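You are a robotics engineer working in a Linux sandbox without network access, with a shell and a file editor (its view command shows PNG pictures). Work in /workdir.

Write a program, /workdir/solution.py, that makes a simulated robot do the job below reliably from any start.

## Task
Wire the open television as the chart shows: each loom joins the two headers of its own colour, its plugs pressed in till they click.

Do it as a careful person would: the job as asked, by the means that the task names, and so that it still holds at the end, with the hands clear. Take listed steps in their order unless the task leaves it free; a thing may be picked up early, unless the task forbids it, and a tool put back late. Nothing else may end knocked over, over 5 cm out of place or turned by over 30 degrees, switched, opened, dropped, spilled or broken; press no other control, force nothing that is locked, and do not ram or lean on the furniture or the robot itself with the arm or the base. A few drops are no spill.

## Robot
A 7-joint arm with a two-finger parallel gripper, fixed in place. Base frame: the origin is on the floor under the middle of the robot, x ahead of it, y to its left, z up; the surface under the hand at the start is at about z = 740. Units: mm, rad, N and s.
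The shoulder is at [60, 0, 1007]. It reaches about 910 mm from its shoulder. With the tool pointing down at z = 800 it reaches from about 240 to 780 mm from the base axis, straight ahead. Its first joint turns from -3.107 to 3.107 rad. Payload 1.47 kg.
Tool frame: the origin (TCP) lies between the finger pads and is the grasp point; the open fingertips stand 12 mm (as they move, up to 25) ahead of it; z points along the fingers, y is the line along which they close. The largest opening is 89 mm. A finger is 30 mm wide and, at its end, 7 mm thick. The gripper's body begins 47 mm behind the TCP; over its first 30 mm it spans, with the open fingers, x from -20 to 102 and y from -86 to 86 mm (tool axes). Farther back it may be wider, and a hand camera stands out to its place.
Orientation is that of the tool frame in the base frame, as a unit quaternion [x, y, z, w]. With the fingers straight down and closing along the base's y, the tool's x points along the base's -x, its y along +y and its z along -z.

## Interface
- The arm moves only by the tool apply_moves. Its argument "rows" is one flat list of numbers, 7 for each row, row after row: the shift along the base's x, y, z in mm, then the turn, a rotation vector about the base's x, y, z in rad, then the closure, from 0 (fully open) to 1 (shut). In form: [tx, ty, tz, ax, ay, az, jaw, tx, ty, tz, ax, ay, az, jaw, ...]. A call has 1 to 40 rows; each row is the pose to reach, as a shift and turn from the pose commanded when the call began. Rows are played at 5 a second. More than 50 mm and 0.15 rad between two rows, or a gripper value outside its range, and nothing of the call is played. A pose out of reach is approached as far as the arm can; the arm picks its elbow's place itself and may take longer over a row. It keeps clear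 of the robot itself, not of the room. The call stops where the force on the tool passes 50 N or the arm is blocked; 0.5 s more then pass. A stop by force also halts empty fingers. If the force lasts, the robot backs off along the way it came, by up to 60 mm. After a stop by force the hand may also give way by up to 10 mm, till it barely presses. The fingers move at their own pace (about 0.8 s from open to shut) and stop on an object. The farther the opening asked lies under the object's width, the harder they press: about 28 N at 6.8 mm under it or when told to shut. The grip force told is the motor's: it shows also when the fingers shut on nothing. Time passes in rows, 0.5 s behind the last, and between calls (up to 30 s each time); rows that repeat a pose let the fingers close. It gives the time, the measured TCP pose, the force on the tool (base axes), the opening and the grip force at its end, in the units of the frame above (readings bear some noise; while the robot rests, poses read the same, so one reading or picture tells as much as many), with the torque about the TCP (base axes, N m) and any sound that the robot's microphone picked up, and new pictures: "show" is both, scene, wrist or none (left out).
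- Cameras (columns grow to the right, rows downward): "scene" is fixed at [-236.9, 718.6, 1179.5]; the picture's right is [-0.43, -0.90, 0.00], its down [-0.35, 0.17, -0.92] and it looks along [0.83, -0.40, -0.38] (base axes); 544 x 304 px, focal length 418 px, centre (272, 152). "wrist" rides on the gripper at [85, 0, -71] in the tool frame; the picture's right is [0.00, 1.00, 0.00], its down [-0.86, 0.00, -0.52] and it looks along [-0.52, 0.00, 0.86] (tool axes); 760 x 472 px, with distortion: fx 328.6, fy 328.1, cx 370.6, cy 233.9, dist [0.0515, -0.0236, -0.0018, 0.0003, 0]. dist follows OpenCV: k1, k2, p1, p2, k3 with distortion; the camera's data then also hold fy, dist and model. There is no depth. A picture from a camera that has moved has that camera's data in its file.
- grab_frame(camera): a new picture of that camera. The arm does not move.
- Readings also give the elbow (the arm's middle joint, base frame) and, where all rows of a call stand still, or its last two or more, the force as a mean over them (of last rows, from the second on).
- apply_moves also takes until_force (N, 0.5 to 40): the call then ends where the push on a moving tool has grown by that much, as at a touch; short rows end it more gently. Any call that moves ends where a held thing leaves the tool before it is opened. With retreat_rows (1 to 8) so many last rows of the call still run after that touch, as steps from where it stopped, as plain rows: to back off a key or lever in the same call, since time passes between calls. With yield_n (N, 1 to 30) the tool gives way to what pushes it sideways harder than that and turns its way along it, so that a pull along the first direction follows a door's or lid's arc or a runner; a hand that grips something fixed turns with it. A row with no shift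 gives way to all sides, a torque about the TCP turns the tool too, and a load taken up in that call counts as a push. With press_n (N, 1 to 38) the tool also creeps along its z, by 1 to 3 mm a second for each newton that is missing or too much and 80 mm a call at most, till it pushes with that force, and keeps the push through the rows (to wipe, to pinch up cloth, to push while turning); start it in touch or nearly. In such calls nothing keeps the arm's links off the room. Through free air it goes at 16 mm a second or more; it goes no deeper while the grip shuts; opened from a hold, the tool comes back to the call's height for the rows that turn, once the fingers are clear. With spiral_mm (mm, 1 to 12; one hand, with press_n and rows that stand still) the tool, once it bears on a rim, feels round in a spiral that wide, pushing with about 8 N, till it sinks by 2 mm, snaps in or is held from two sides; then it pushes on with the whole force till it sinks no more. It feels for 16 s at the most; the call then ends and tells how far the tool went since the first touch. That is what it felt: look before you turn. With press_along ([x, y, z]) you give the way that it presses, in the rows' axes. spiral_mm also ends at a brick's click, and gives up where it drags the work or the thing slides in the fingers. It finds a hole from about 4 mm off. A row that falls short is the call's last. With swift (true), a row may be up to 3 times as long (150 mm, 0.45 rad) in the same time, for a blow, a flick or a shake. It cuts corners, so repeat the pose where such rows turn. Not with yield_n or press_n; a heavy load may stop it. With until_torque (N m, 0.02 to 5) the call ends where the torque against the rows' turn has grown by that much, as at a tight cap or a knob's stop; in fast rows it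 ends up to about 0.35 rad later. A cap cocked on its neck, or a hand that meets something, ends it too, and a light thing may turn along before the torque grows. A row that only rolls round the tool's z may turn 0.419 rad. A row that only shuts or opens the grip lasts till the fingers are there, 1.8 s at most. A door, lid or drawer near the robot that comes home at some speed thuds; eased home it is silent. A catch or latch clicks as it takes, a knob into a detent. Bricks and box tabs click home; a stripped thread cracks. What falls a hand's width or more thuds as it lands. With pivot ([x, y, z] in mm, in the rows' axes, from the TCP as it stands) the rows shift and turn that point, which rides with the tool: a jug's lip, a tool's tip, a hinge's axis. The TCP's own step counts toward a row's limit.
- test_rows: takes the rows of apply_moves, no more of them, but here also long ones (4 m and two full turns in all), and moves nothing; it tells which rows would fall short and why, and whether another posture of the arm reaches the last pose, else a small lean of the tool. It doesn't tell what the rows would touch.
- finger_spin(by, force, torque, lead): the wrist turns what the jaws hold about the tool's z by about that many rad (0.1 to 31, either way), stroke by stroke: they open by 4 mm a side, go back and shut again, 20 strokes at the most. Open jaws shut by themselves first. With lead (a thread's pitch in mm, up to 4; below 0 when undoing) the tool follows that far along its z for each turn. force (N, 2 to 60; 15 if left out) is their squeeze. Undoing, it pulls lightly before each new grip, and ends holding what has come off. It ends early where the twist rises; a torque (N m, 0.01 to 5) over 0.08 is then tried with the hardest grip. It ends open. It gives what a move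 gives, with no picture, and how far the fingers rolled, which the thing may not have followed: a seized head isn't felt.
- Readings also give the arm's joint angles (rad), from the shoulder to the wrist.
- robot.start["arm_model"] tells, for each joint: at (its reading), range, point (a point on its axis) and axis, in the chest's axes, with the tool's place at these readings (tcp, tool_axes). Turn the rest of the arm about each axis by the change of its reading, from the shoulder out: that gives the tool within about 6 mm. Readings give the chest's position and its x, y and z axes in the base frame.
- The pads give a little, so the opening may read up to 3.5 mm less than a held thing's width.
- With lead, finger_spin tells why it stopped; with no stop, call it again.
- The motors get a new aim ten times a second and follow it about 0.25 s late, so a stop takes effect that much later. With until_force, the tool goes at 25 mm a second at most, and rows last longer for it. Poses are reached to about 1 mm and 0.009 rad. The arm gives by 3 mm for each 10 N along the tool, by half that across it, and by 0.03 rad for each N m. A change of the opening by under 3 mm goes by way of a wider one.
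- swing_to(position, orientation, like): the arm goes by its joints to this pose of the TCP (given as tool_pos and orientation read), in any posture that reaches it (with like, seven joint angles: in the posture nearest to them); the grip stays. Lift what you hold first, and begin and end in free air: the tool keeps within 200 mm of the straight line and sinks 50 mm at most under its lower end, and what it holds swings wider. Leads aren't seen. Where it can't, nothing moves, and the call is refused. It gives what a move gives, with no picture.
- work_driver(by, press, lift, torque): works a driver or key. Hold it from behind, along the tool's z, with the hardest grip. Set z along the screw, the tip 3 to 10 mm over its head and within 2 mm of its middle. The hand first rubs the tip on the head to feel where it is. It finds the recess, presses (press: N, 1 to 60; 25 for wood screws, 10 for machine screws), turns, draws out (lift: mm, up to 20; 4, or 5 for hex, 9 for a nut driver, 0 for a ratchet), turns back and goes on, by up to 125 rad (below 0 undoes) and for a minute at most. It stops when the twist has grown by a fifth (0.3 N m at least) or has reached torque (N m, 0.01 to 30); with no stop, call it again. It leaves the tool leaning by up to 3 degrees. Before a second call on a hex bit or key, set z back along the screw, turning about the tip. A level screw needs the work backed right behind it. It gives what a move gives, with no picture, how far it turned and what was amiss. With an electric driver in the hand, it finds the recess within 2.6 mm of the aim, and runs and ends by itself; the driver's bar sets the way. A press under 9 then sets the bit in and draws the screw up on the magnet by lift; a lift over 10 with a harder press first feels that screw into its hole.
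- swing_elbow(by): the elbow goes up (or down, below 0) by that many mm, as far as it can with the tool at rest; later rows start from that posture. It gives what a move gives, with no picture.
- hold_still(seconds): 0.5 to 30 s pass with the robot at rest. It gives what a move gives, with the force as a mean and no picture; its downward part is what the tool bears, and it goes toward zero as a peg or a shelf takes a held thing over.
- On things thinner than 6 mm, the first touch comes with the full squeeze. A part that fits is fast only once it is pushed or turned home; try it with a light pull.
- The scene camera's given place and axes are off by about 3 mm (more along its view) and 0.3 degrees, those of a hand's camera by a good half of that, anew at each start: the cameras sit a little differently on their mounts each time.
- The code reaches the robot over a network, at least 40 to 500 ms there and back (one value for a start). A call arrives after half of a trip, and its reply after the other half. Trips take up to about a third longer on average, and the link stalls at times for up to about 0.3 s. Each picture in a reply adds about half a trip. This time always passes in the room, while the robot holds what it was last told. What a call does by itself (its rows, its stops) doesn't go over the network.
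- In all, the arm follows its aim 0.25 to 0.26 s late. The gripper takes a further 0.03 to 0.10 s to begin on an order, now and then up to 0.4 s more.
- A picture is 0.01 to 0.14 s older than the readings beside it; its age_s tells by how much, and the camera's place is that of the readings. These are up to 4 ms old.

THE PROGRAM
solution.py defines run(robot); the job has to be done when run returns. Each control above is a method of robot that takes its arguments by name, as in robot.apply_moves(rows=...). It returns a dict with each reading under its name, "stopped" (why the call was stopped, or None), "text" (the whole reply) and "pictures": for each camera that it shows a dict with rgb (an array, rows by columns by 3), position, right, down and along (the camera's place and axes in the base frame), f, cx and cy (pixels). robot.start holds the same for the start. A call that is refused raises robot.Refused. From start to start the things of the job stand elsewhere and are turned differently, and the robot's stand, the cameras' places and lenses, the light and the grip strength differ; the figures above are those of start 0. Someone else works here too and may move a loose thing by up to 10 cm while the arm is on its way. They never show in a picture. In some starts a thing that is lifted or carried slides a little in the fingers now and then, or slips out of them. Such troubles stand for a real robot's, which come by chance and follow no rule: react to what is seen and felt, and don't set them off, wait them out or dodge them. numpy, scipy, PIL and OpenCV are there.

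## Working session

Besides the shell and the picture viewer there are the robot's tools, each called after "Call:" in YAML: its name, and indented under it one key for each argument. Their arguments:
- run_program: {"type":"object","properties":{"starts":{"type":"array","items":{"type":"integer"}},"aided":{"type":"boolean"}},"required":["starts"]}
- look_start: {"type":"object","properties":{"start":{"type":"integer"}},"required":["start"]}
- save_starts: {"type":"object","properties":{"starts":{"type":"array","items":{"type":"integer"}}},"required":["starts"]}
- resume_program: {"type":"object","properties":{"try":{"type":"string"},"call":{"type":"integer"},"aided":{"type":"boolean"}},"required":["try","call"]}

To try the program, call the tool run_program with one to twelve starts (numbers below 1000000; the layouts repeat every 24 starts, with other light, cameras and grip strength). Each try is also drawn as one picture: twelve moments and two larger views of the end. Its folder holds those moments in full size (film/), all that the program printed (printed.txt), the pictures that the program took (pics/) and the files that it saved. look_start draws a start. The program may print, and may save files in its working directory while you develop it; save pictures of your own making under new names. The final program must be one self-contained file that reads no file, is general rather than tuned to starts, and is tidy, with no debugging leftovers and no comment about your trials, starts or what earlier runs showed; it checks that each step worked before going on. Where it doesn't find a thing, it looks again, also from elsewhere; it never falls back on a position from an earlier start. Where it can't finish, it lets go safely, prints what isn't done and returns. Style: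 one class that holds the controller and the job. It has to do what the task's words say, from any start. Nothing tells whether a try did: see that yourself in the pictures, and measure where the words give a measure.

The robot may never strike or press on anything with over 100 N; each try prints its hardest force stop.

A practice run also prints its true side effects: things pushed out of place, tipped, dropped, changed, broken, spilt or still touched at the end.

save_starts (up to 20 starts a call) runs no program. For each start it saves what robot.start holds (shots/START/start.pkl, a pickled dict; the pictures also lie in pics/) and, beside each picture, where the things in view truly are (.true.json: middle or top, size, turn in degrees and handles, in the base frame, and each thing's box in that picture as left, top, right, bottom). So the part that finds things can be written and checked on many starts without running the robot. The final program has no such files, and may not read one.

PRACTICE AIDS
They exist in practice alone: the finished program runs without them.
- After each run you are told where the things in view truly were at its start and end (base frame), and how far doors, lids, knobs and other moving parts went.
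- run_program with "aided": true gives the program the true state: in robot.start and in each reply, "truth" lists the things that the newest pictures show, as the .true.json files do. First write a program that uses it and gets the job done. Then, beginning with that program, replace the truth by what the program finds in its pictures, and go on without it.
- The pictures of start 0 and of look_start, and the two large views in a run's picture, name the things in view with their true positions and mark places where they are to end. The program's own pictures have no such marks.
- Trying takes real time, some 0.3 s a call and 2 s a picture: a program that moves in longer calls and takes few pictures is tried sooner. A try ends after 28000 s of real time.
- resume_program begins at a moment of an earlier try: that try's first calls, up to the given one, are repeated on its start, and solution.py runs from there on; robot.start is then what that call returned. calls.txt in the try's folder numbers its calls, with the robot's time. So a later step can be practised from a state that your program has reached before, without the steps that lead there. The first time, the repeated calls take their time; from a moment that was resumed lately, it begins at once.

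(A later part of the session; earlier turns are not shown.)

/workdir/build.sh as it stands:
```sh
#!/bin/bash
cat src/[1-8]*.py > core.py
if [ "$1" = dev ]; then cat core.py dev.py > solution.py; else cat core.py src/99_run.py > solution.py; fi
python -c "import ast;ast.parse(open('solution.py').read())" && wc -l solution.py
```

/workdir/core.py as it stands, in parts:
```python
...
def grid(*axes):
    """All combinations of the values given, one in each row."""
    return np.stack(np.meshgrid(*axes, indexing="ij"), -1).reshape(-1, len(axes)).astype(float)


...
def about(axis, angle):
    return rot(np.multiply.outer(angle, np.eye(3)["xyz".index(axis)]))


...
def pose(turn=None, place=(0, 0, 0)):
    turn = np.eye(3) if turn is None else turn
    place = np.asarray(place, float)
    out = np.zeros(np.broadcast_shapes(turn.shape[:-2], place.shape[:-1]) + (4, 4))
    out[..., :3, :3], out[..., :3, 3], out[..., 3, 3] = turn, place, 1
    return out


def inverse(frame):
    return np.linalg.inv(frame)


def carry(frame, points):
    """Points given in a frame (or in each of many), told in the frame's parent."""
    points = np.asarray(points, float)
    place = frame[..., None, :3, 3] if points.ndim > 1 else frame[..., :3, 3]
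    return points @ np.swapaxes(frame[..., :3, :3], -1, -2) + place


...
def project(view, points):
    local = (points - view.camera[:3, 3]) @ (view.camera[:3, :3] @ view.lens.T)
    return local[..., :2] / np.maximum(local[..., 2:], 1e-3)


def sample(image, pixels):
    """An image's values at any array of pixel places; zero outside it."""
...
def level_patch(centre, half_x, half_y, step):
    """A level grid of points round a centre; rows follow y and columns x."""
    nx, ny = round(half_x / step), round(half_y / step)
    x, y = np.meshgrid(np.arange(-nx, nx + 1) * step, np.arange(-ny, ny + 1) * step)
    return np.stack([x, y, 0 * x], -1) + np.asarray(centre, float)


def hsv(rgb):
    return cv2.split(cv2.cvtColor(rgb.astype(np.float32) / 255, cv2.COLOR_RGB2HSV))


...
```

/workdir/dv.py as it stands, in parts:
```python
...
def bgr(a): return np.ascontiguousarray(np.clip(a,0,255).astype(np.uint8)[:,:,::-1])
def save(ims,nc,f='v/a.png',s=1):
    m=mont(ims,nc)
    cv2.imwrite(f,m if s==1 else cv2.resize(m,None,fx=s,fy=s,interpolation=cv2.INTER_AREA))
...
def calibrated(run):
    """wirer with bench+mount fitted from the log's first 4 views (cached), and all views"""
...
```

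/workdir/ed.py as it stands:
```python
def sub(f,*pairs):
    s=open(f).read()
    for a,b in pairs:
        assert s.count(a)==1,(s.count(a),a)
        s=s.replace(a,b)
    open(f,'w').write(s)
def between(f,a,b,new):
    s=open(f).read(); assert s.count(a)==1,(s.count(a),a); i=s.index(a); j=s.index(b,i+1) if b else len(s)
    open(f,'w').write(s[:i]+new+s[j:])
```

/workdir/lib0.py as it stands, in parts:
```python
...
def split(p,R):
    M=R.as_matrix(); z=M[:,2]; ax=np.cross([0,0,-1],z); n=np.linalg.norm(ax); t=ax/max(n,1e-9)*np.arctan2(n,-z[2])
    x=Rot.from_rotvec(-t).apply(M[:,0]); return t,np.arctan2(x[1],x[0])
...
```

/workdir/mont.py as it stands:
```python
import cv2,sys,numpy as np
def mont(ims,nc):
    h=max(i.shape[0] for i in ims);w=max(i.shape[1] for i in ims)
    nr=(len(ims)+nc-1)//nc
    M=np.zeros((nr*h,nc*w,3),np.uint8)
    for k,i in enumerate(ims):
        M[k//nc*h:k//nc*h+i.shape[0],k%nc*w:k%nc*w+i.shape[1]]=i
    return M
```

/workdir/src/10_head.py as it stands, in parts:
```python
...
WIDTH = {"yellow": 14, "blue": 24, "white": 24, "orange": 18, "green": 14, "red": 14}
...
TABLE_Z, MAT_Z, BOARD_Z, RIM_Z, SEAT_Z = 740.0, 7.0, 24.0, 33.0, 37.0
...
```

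View /workdir/v/a.png

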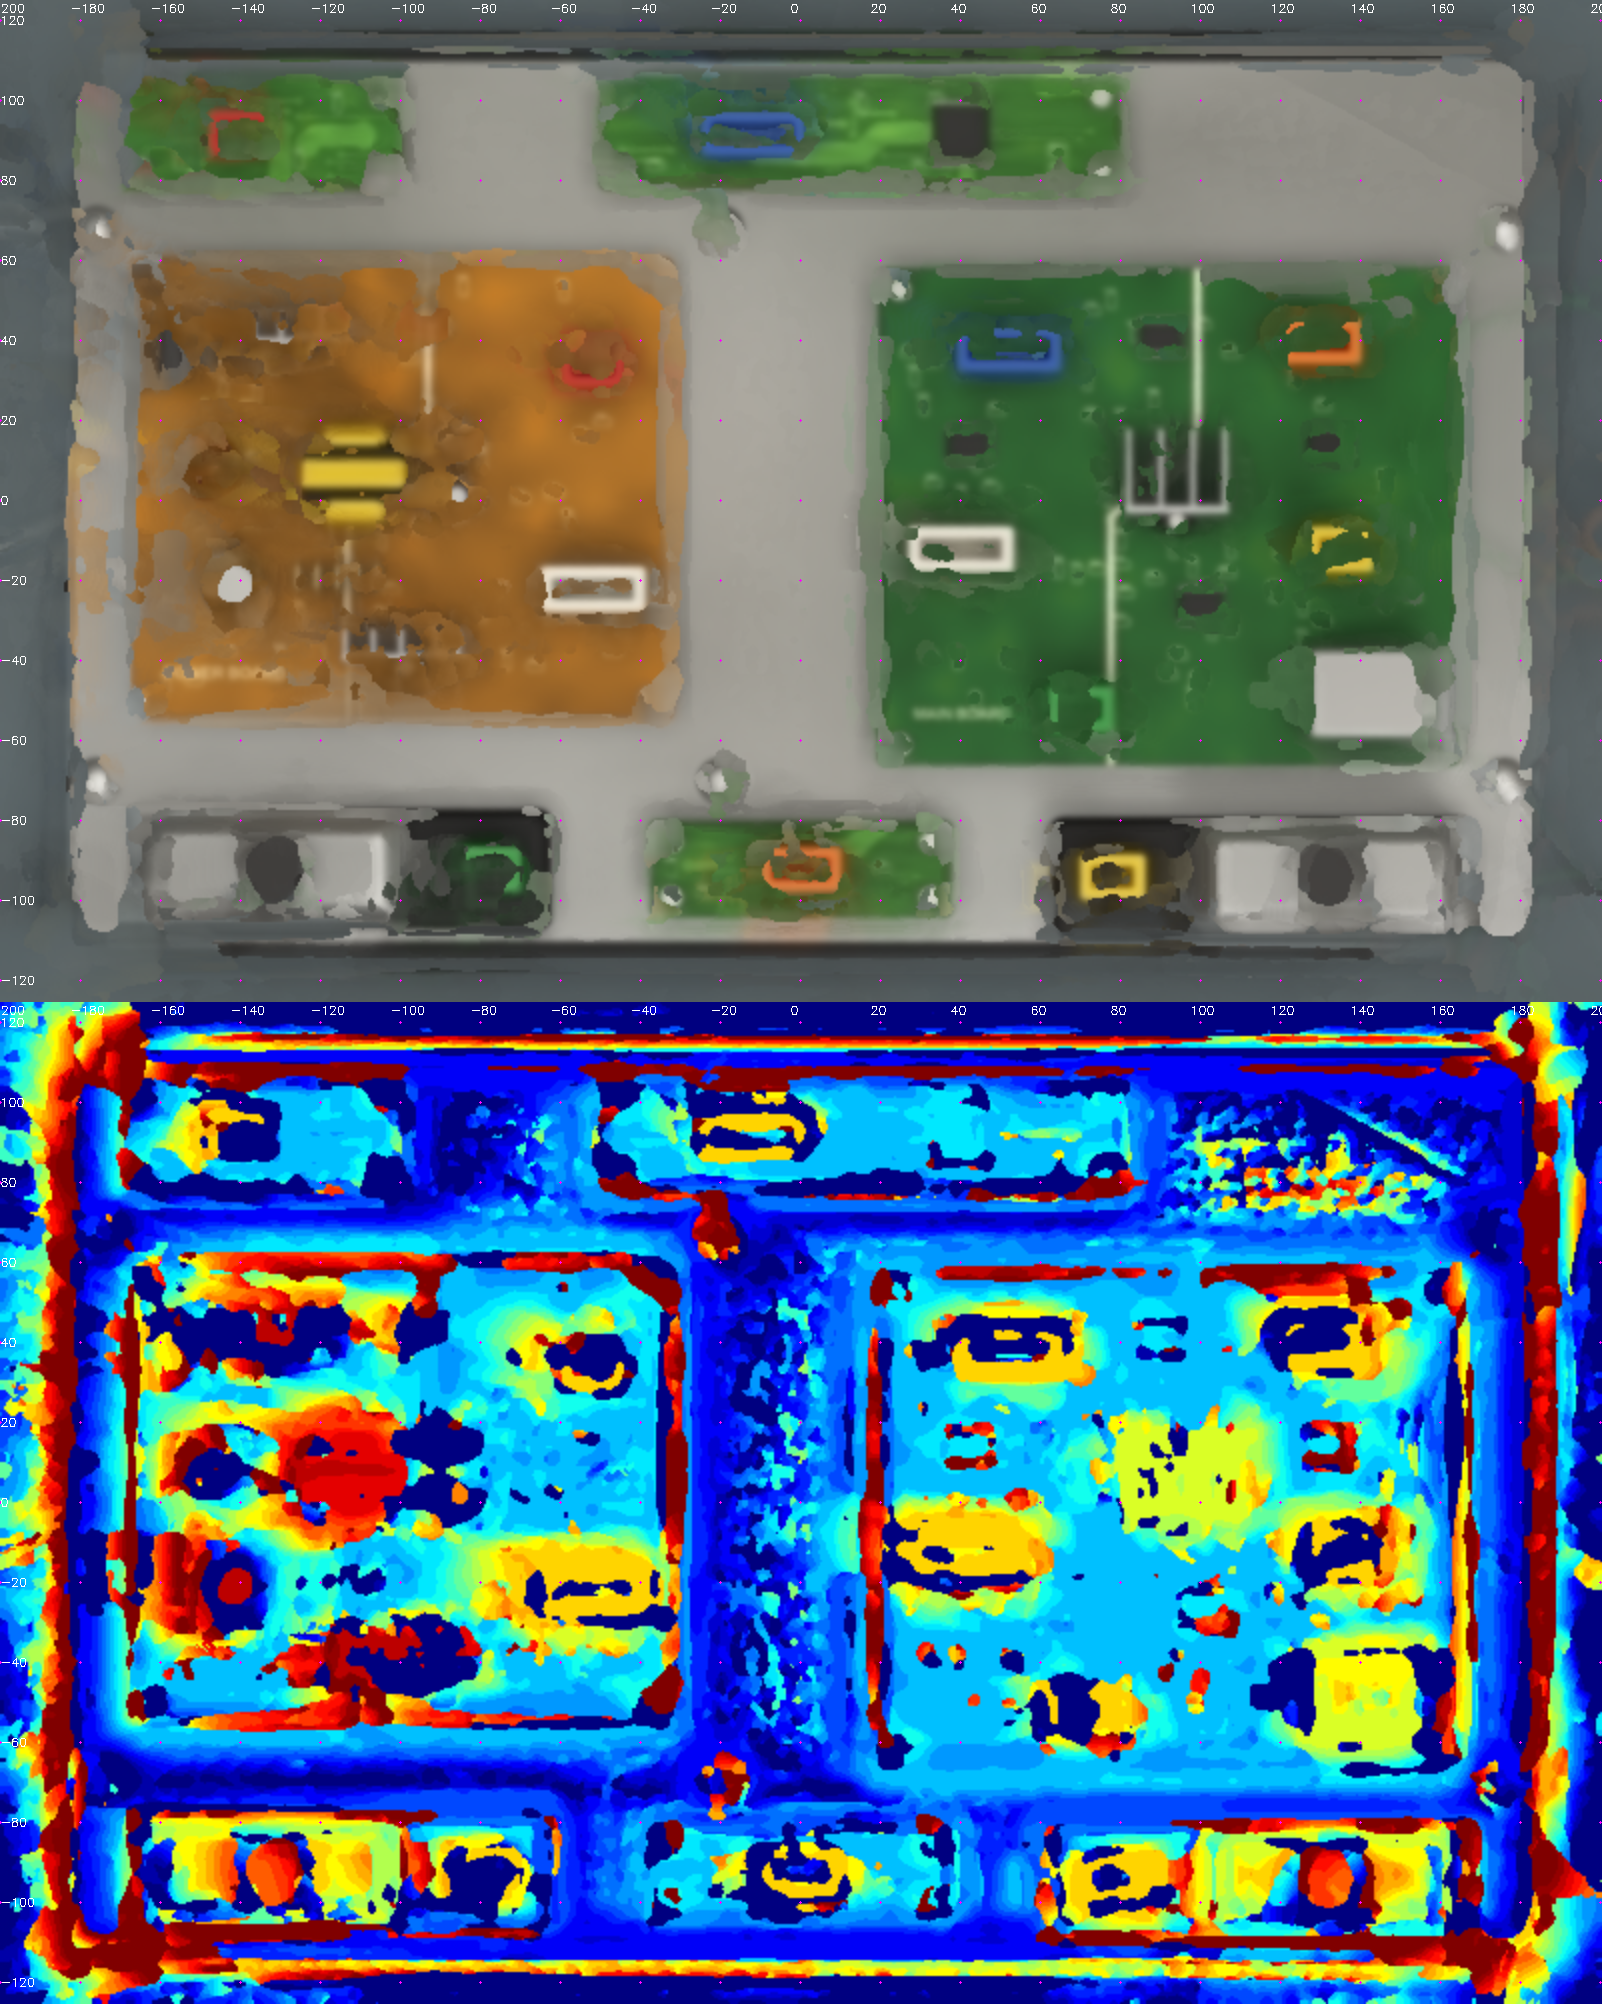

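```bash
cd /workdir && cat >> dv.py <<'E'
def ortho(V,c,hx,hy,step,tick=20,fn=np.nanmedian):
    import core,warnings
    g=core.level_patch(c,hx,hy,step);M=[]
    for v in V:
        px=core.project(v,g); w=core.sample(v.seen,px)>.9
        if w.any(): M.append(np.where(w[...,None],core.sample(v.rgb,px),np.nan))
    with warnings.catch_warnings():
        warnings.simplefilter('ignore'); im=bgr(np.nan_to_num(fn(M,0))[::-1])
    if tick:
        xs=[x for x in range(-700//tick*tick,700,tick) if abs(x-c[0])<=hx]; ys=[y for y in range(-400//tick*tick,400,tick) if abs(y-c[1])<=hy]
        U=lambda x:int((x-c[0]+hx)/step); Wv=lambda y:int((c[1]+hy-y)/step)
        for x in xs:
            cv2.putText(im,str(x),(U(x)-12,12),0,.35,(255,255,255))
            for y in ys: cv2.circle(im,(U(x),Wv(y)),1,(255,0,255),-1)
        for y in ys: cv2.putText(im,str(y),(0,Wv(y)+4),0,.35,(255,255,255))
    return im
E
cat > /tmp/a.py <<'E'
from dv import *
from core import *
S=(0,2,4,5,8,14,17,20)
A=[calibrated(f'013_start{s}') for s in S]
V=sum([a[2][:4] for a in A],[]); V2=sum([a[2] for a in A],[])
a=np.hstack([ortho(V,(-115,0,z),60,60,.25,10) for z in (30,34,40)])
b=ortho(V2,(0,0,15),540,270,.75,40)
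save([a[:,:1441],b],1)
E
time python /tmp/a.py
```

```text
bash:  2148 Killed                     python /tmp/a.py

real	0m14.245s
user	0m11.470s
sys	0m3.918s
```

View /workdir/v/a.png

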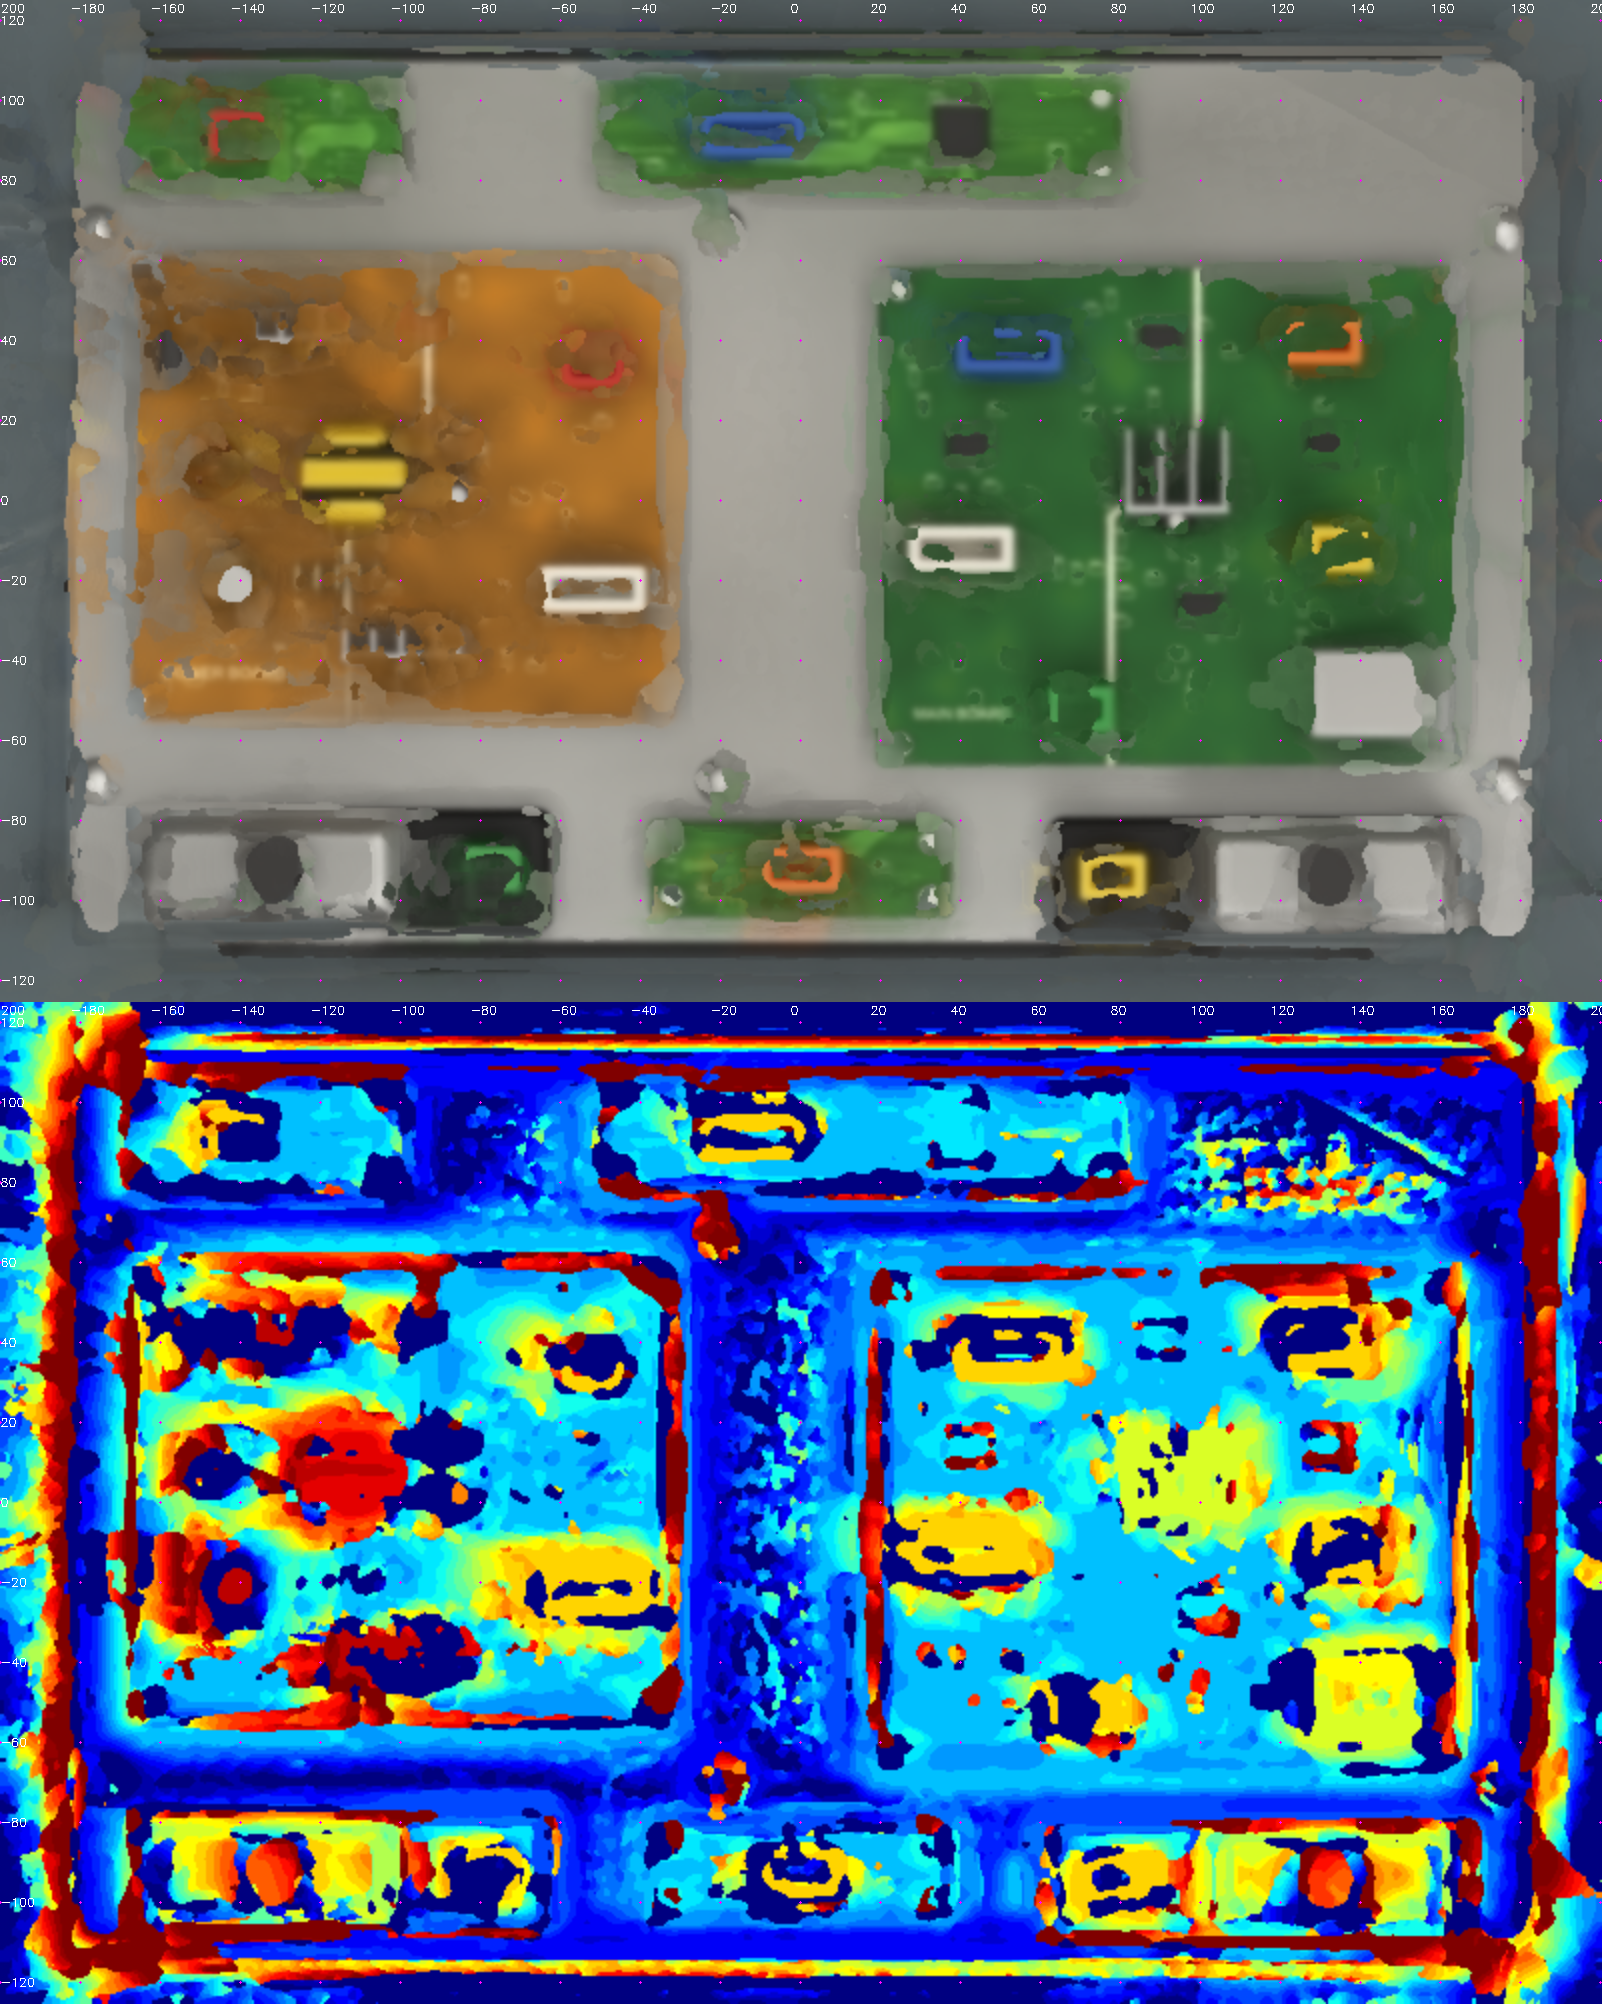

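```bash
cd /workdir && python - <<'E'
from ed import *
sub('dv.py',("g=core.level_patch(c,hx,hy,step);M=[]","g=core.level_patch(c,hx,hy,step);M=0;N=0"),
("        if w.any(): M.append(np.where(w[...,None],core.sample(v.rgb,px),np.nan))\n    with warnings.catch_warnings():\n        warnings.simplefilter('ignore'); im=bgr(np.nan_to_num(fn(M,0))[::-1])",
"        M=M+w[...,None]*core.sample(v.rgb,px); N=N+w[...,None]\n    im=bgr((M/np.maximum(N,1))[::-1])"))
E
rm v/a.png; time python /tmp/a.py
```

```text
real	0m8.800s
user	0m9.536s
sys	0m1.078s
```

View /workdir/v/a.png

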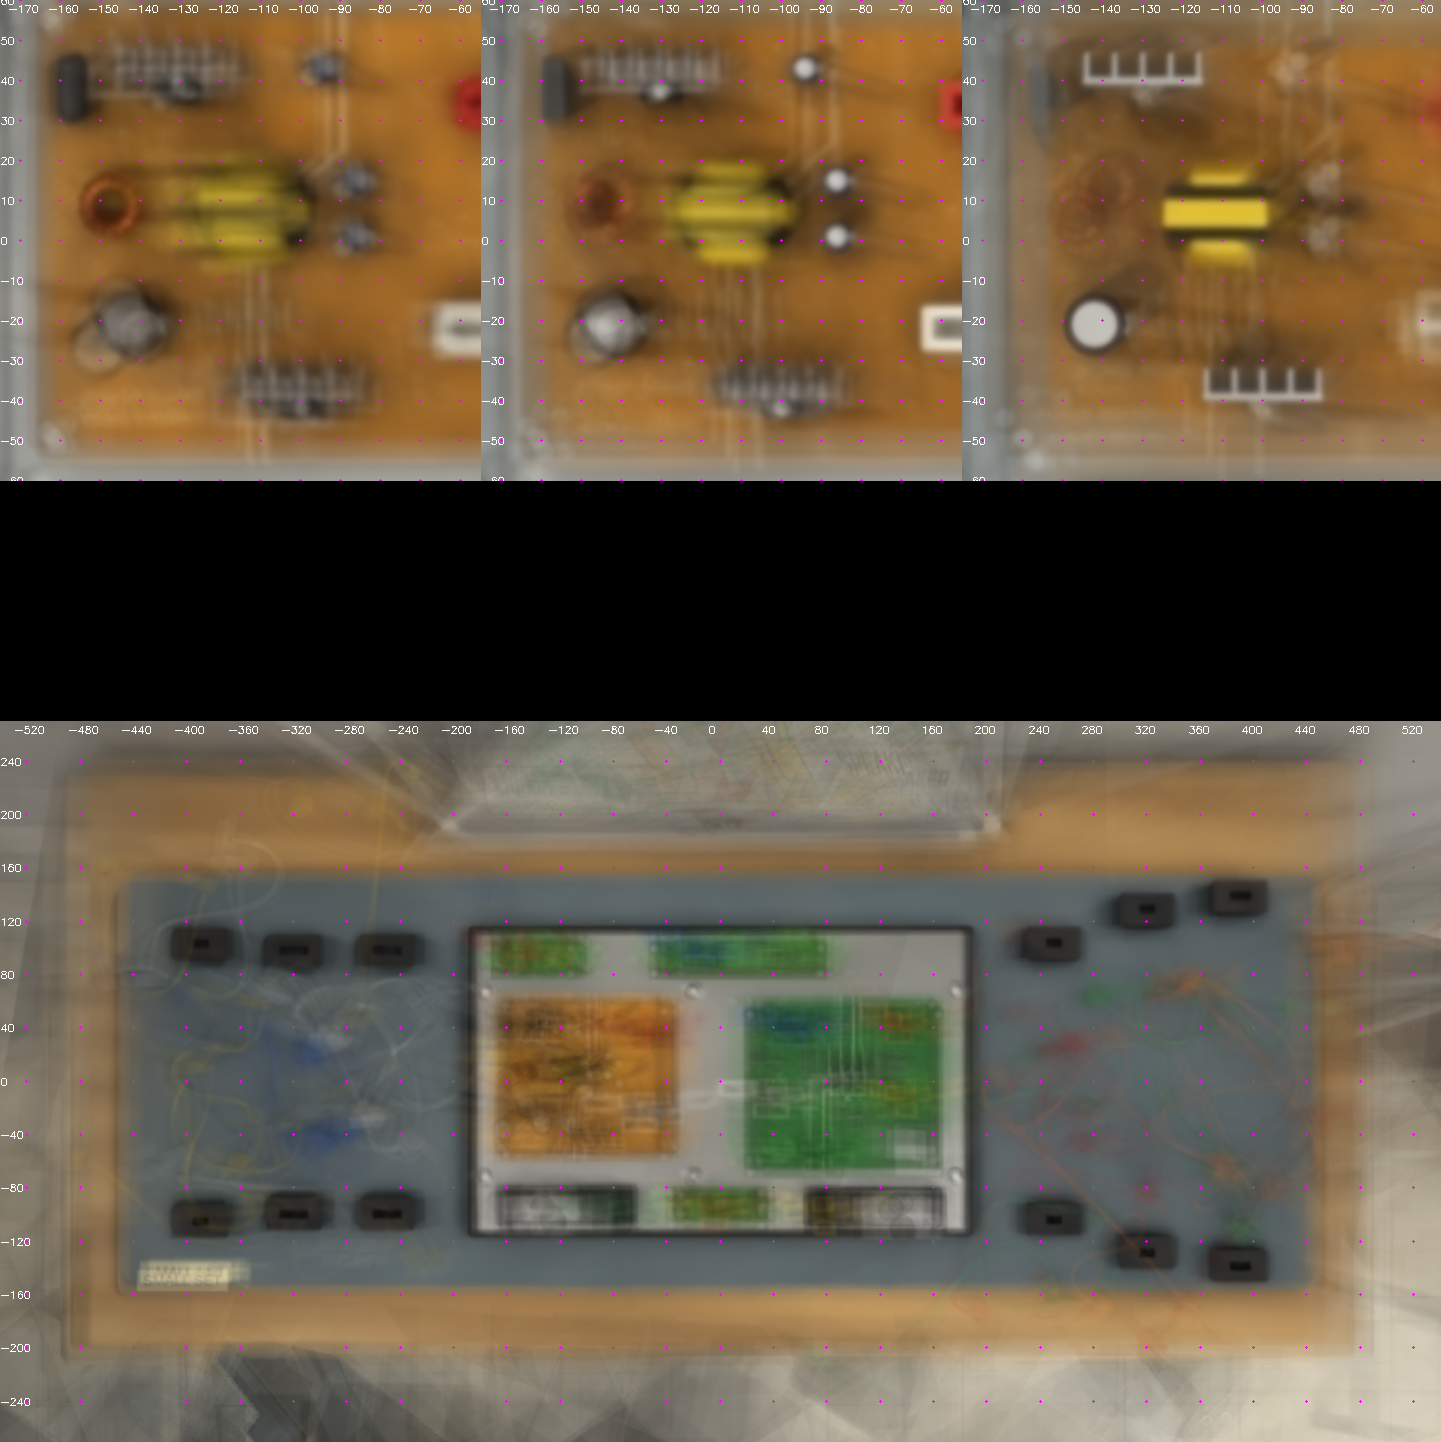

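```bash
cd /workdir && python - <<'E'
from ed import *
between('src/10_head.py','GREEN_BOARDS =','CHART_FOOT','''TABLE, MAT, PLATE = (-490, 490, -205, 235), (-450, 450, -160, 160), (-190, 190, -118, 118)
GREEN_BOARDS = ((20, 165, -66, 59), (-170, -100, 77, 107), (-52, 80, 77, 107), (-38, 38, -104, -80))
POWER_BOARD = (-166, -32, -55, 61)
TRANSFORMER = (-126, -98, -6, 20)
FIXED_PARTS = (
    (*MAT, MAT_Z), (*PLATE, 20), (*POWER_BOARD, BOARD_Z), *((*board, BOARD_Z) for board in GREEN_BOARDS),
    (*TRANSFORMER, 40), (-146, -114, 35, 48, 40), (-116, -84, -44, -32, 40), (-150, -134, -29, -13, 40),
    (-162, -153, 30, 46, 34), (-156, -140, 1, 17, 31), (-98, -90, 39, 47, 34), (-90, -82, -3, 19, 34),
    (81, 107, -7, 18, 31), (128, 158, -59, -37, 31),
    (-168, -62, -109, -78, 24), (-163, -103, -105, -83, 31), (-139, -124, -101, -85, 37),
    (62, 168, -109, -78, 24), (103, 163, -105, -83, 31), (124, 139, -101, -85, 37),
    *((x - 22, x + 22, side * y - 14, side * y + 14, 15) for side in (1, -1)
      for x, y in ((-390, 104), (-320, 99), (-250, 99), (250, 104), (320, 129), (390, 139))),
    *((x - WIDTH[colour] / 2 - 1.5, x + WIDTH[colour] / 2 + 1.5, y - 6, y + 6, RIM_Z)
      for colour in HEADERS for x, y in HEADERS[colour]),
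)
''')
E
./build.sh dev; cat >> dv.py <<'E'
def true_plugs(W,L):
    import core
    out={}
    for l in L:
        for t in l['o'].get('truth') or []:
            if t['name'].endswith('plug'):
                P=core.inverse(W.bench)@core.pose(core.about('z',np.radians(t['yaw'])),t['centre'])
                o=out.setdefault(t['name'].split()[0],[])
                o[:]=[q for q in o if np.linalg.norm(q[0][:3,3]-P[:3,3])>6]+[(P,t['tilt'])]
    return out
E
cat > /tmp/a.py <<'E'
from dv import *
from core import *
S=(0,2,4,5,8,14,17,20)
ims=[]
COL=dict(yellow=(0,220,220),blue=(255,80,0),white=(255,255,255),orange=(0,130,255),green=(0,255,0),red=(0,0,255),mat=(160,160,0),wood=(120,160,200),power=(200,0,200),main=(0,110,0),small=(0,160,110),steel=(130,130,130))
for s in S:
    W,L,V=calibrated(f'013_start{s}'); T=true_plugs(W,L)
    def grab(P,V):
        o=[]
        for v in V:
            px=project(v,P); o.append(sample(v.rgb,px)[sample(v.seen,px)>.9])
        return np.vstack(o)
    ref={c:np.median(grab(np.vstack([grid(x+np.linspace(-5,5,5),(y-4.2,y+4.2),(33,)) for x,y in HEADERS[c]]),V[:4]),0) for c in HEADERS}
    print(s,{c:r.round().astype(int).tolist() for c,r in ref.items()})
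    C={c:grab(np.vstack([carry(P,grid(np.linspace(-1,1,5)*(WIDTH[c]/2-3),(-1.5,1.5),(0,3,7))) for P,t in T[c]]),V[4:]) for c in T}
    C['mat']=grab(grid(np.linspace(-200,200,30),(-145,145)),V); C['wood']=grab(grid(np.linspace(-400,400,40),(-175,-190)),V)
    C['power']=grab(grid(np.linspace(-70,-40,8),np.linspace(-5,15,8)),V); C['main']=grab(grid(np.linspace(28,55,8),np.linspace(-50,-30,8)),V)
    C['small']=grab(grid(np.linspace(10,70,12),np.linspace(82,102,4)),V); C['steel']=grab(grid(np.linspace(-22,10,6),np.linspace(-50,50,10)),V)
    im=np.zeros((380,380,3),np.uint8)
    wb=ref['white']/ref['white'].mean()
    def xy(c):
        h,sa,v=hsv((c/wb).reshape(1,-1,3)); return np.c_[(170+190*sa*np.cos(np.radians(h))).ravel(),(210-190*sa*np.sin(np.radians(h))).ravel()].astype(int)
    for c in list(C)[::-1]:
        for p in xy(C[c]): im[min(p[1],379),min(p[0],379)]=COL[c]
    for c in ref: cv2.circle(im,tuple(map(int,xy(ref[c])[0])),5,(255,255,255))
    ims.append(im)
save(ims,4)
E
rm v/a.png; python /tmp/a.py
```

```text
544 solution.py
0 {'yellow': [217, 185, 58], 'blue': [59, 92, 149], 'white': [223, 212, 187], 'orange': [212, 118, 54], 'green': [70, 137, 71], 'red': [175, 58, 45]}Traceback (most recent call last):
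  File "/tmp/a.py", line 16, in <module>
    C['mat']=grab(grid(np.linspace(-200,200,30),(-145,145)),V); C['wood']=grab(grid(np.linspace(-400,400,40),(-175,-190)),V)
             ~~~~^^^^^^^^^^^^^^^^^^^^^^^^^^^^^^^^^^^^^^^^^^^^^
  File "/tmp/a.py", line 11, in grab
    px=project(v,P); o.append(sample(v.rgb,px)[sample(v.seen,px)>.9])
  File "/workdir/core.py", line 210, in project
    local = (points - view.camera[:3, 3]) @ (view.camera[:3, :3] @ view.lens.T)
             ~~~~~~~^~~~~~~~~~~~~~~~~~~~
ValueError: operands could not be broadcast together with shapes (60,2) (3,) 
```

View /workdir/v/a.png

```text
The path /workdir/v/a.png does not exist. Please provide a valid path.
```

```bash
cd /workdir && python - <<'E'
from ed import *
sub('/tmp/a.py',("(-145,145))","(-145,145),(7,))"),("(-175,-190))","(-175,-190),(0,))"),("(-5,15,8))","(-5,15,8),(24,))"),("(-50,-30,8))","(-50,-30,8),(24,))"),("(82,102,4))","(82,102,4),(24,))"),("(-50,50,10))","(-50,50,10),(20,))"))
E
python /tmp/a.py
```

```text
0 {'yellow': [217, 185, 58], 'blue': [59, 92, 149], 'white': [223, 212, 187], 'orange': [212, 118, 54], 'green': [70, 137, 71], 'red': [175, 58, 45]}
2 {'yellow': [250, 240, 111], 'blue': [73, 129, 216], 'white': [252, 251, 246], 'orange': [245, 157, 82], 'green': [99, 197, 108], 'red': [231, 78, 61]}
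4 {'yellow': [203, 173, 63], 'blue': [52, 86, 157], 'white': [231, 226, 213], 'orange': [212, 112, 52], 'green': [69, 149, 77], 'red': [171, 56, 46]}
5 {'yellow': [233, 204, 71], 'blue': [58, 99, 164], 'white': [228, 222, 199], 'orange': [219, 130, 57], 'green': [76, 154, 77], 'red': [187, 60, 46]}
8 {'yellow': [239, 207, 69], 'blue': [59, 101, 178], 'white': [237, 235, 221], 'orange': [234, 127, 58], 'green': [76, 162, 86], 'red': [191, 64, 48]}
14 {'yellow': [228, 200, 62], 'blue': [52, 90, 157], 'white': [231, 227, 207], 'orange': [207, 115, 51], 'green': [74, 157, 80], 'red': [183, 58, 44]}
17 {'yellow': [209, 178, 60], 'blue': [53, 83, 151], 'white': [214, 202, 188], 'orange': [202, 103, 46], 'green': [75, 145, 81], 'red': [178, 52, 43]}
20 {'yellow': [211, 172, 52], 'blue': [57, 89, 147], 'white': [227, 214, 189], 'orange': [215, 111, 48], 'green': [67, 135, 67], 'red': [180, 58, 45]}
```

View /workdir/v/a.png

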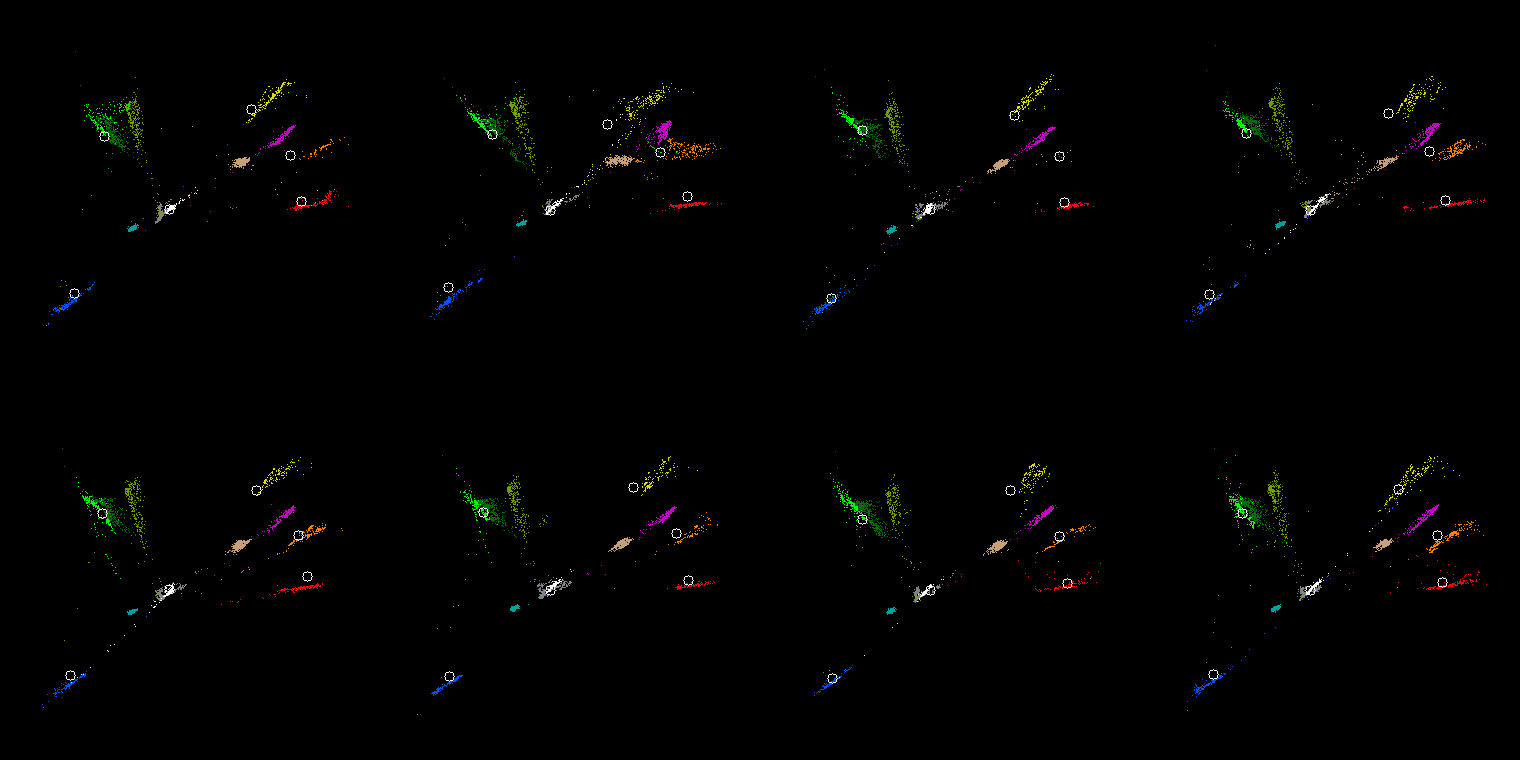

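```bash
cd /workdir && cat > /tmp/a.py <<'E'
from dv import *
from core import *
S=(0,2,4,5,8,14,17,20)
for s in S:
    W,L,V=calibrated(f'013_start{s}')
    def grab(P,v):
        px=project(v,P); o=sample(v.rgb,px)[sample(v.seen,px)>.9]
        return np.median(o,0) if len(o) else np.zeros(3)
    for v in V[:2]:
        mat=grab(np.vstack([grid(np.linspace(-200,200,30),(-145,145),(7,)),grid((-260,-230,230,260),np.linspace(-80,80,10),(7,))]),v)
        wh=grab(np.vstack([grid(x+np.linspace(-5,5,5),(y-4.2,y+4.2),(33,)) for x,y in HEADERS['white']]),v)
        gr=grab(np.vstack([grid(x+np.linspace(-5,5,5),(y-4.2,y+4.2),(33,)) for x,y in HEADERS['green'][:1]]),v)
        print(s,mat.round(),(wh/mat),gr.round(),grab(grid(np.linspace(28,55,8),np.linspace(-50,-30,8),(24,)),v).round(),grab(grid(np.linspace(-22,10,6),np.linspace(-50,50,10),(20,)),v).round())
ims=[]
import json
for f in sorted(glob.glob('runs/004_start0/pics/*wrist.png'))[1:7]+sorted(glob.glob('runs/005_start0/pics/*wrist.png'))[2:5]:
    ims.append(cv2.imread(f)[100:400,170:570])
save(ims,3,s=1.25)
E
python /tmp/a.py
```

```text
0 [85. 93. 91.] [2.6  2.29 2.09] [ 66. 131.  66.] [49. 87. 46.] [171. 168. 152.]
0 [90. 98. 96.] [2.37 2.05 1.83] [ 66. 129.  66.] [42. 81. 39.] [141. 137. 122.]
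2 [124. 138. 145.] [2.03 1.83 1.68] [ 92. 195. 104.] [ 61. 130.  64.] [210. 211. 207.]
2 [125. 140. 146.] [2.01 1.8  1.67] [ 91. 202. 104.] [ 59. 138.  64.] [192. 192. 187.]
4 [78. 89. 93.] [2.97 2.58 2.3 ] [ 69. 147.  76.] [47. 98. 51.] [153. 155. 152.]
4 [70. 80. 85.] [2.88 2.48 2.17] [ 56. 120.  63.] [35. 75. 37.] [122. 123. 120.]
5 [101. 110. 107.] [2.35 2.05 1.88] [ 79. 172.  82.] [ 54. 109.  51.] [179. 174. 157.]
5 [ 98. 108. 104.] [2.24 1.98 1.83] [ 68. 150.  72.] [44. 99. 43.] [153. 149. 134.]
8 [ 98. 111. 117.] [2.43 2.11 1.88] [ 76. 159.  85.] [ 57. 107.  60.] [192. 194. 192.]
8 [100. 113. 120.] [2.39 2.07 1.84] [ 74. 158.  84.] [ 50. 102.  53.] [154. 154. 151.]
14 [ 89. 100. 101.] [2.66 2.33 2.1 ] [ 70. 159.  78.] [46. 99. 47.] [159. 159. 149.]
14 [88. 99. 99.] [2.47 2.15 1.94] [ 65. 145.  71.] [40. 93. 42.] [133. 134. 124.]
17 [79. 88. 91.] [2.51 2.15 1.9 ] [ 83. 145.  87.] [54. 91. 53.] [135. 132. 127.]
17 [84. 93. 97.] [2.5  2.16 1.89] [ 62. 117.  66.] [40. 84. 42.] [138. 133. 127.]
20 [83. 89. 88.] [2.73 2.41 2.17] [ 68. 136.  68.] [52. 93. 48.] [175. 168. 154.]
20 [87. 93. 91.] [2.5  2.17 1.93] [ 67. 125.  66.] [44. 80. 40.] [146. 139. 126.]
```

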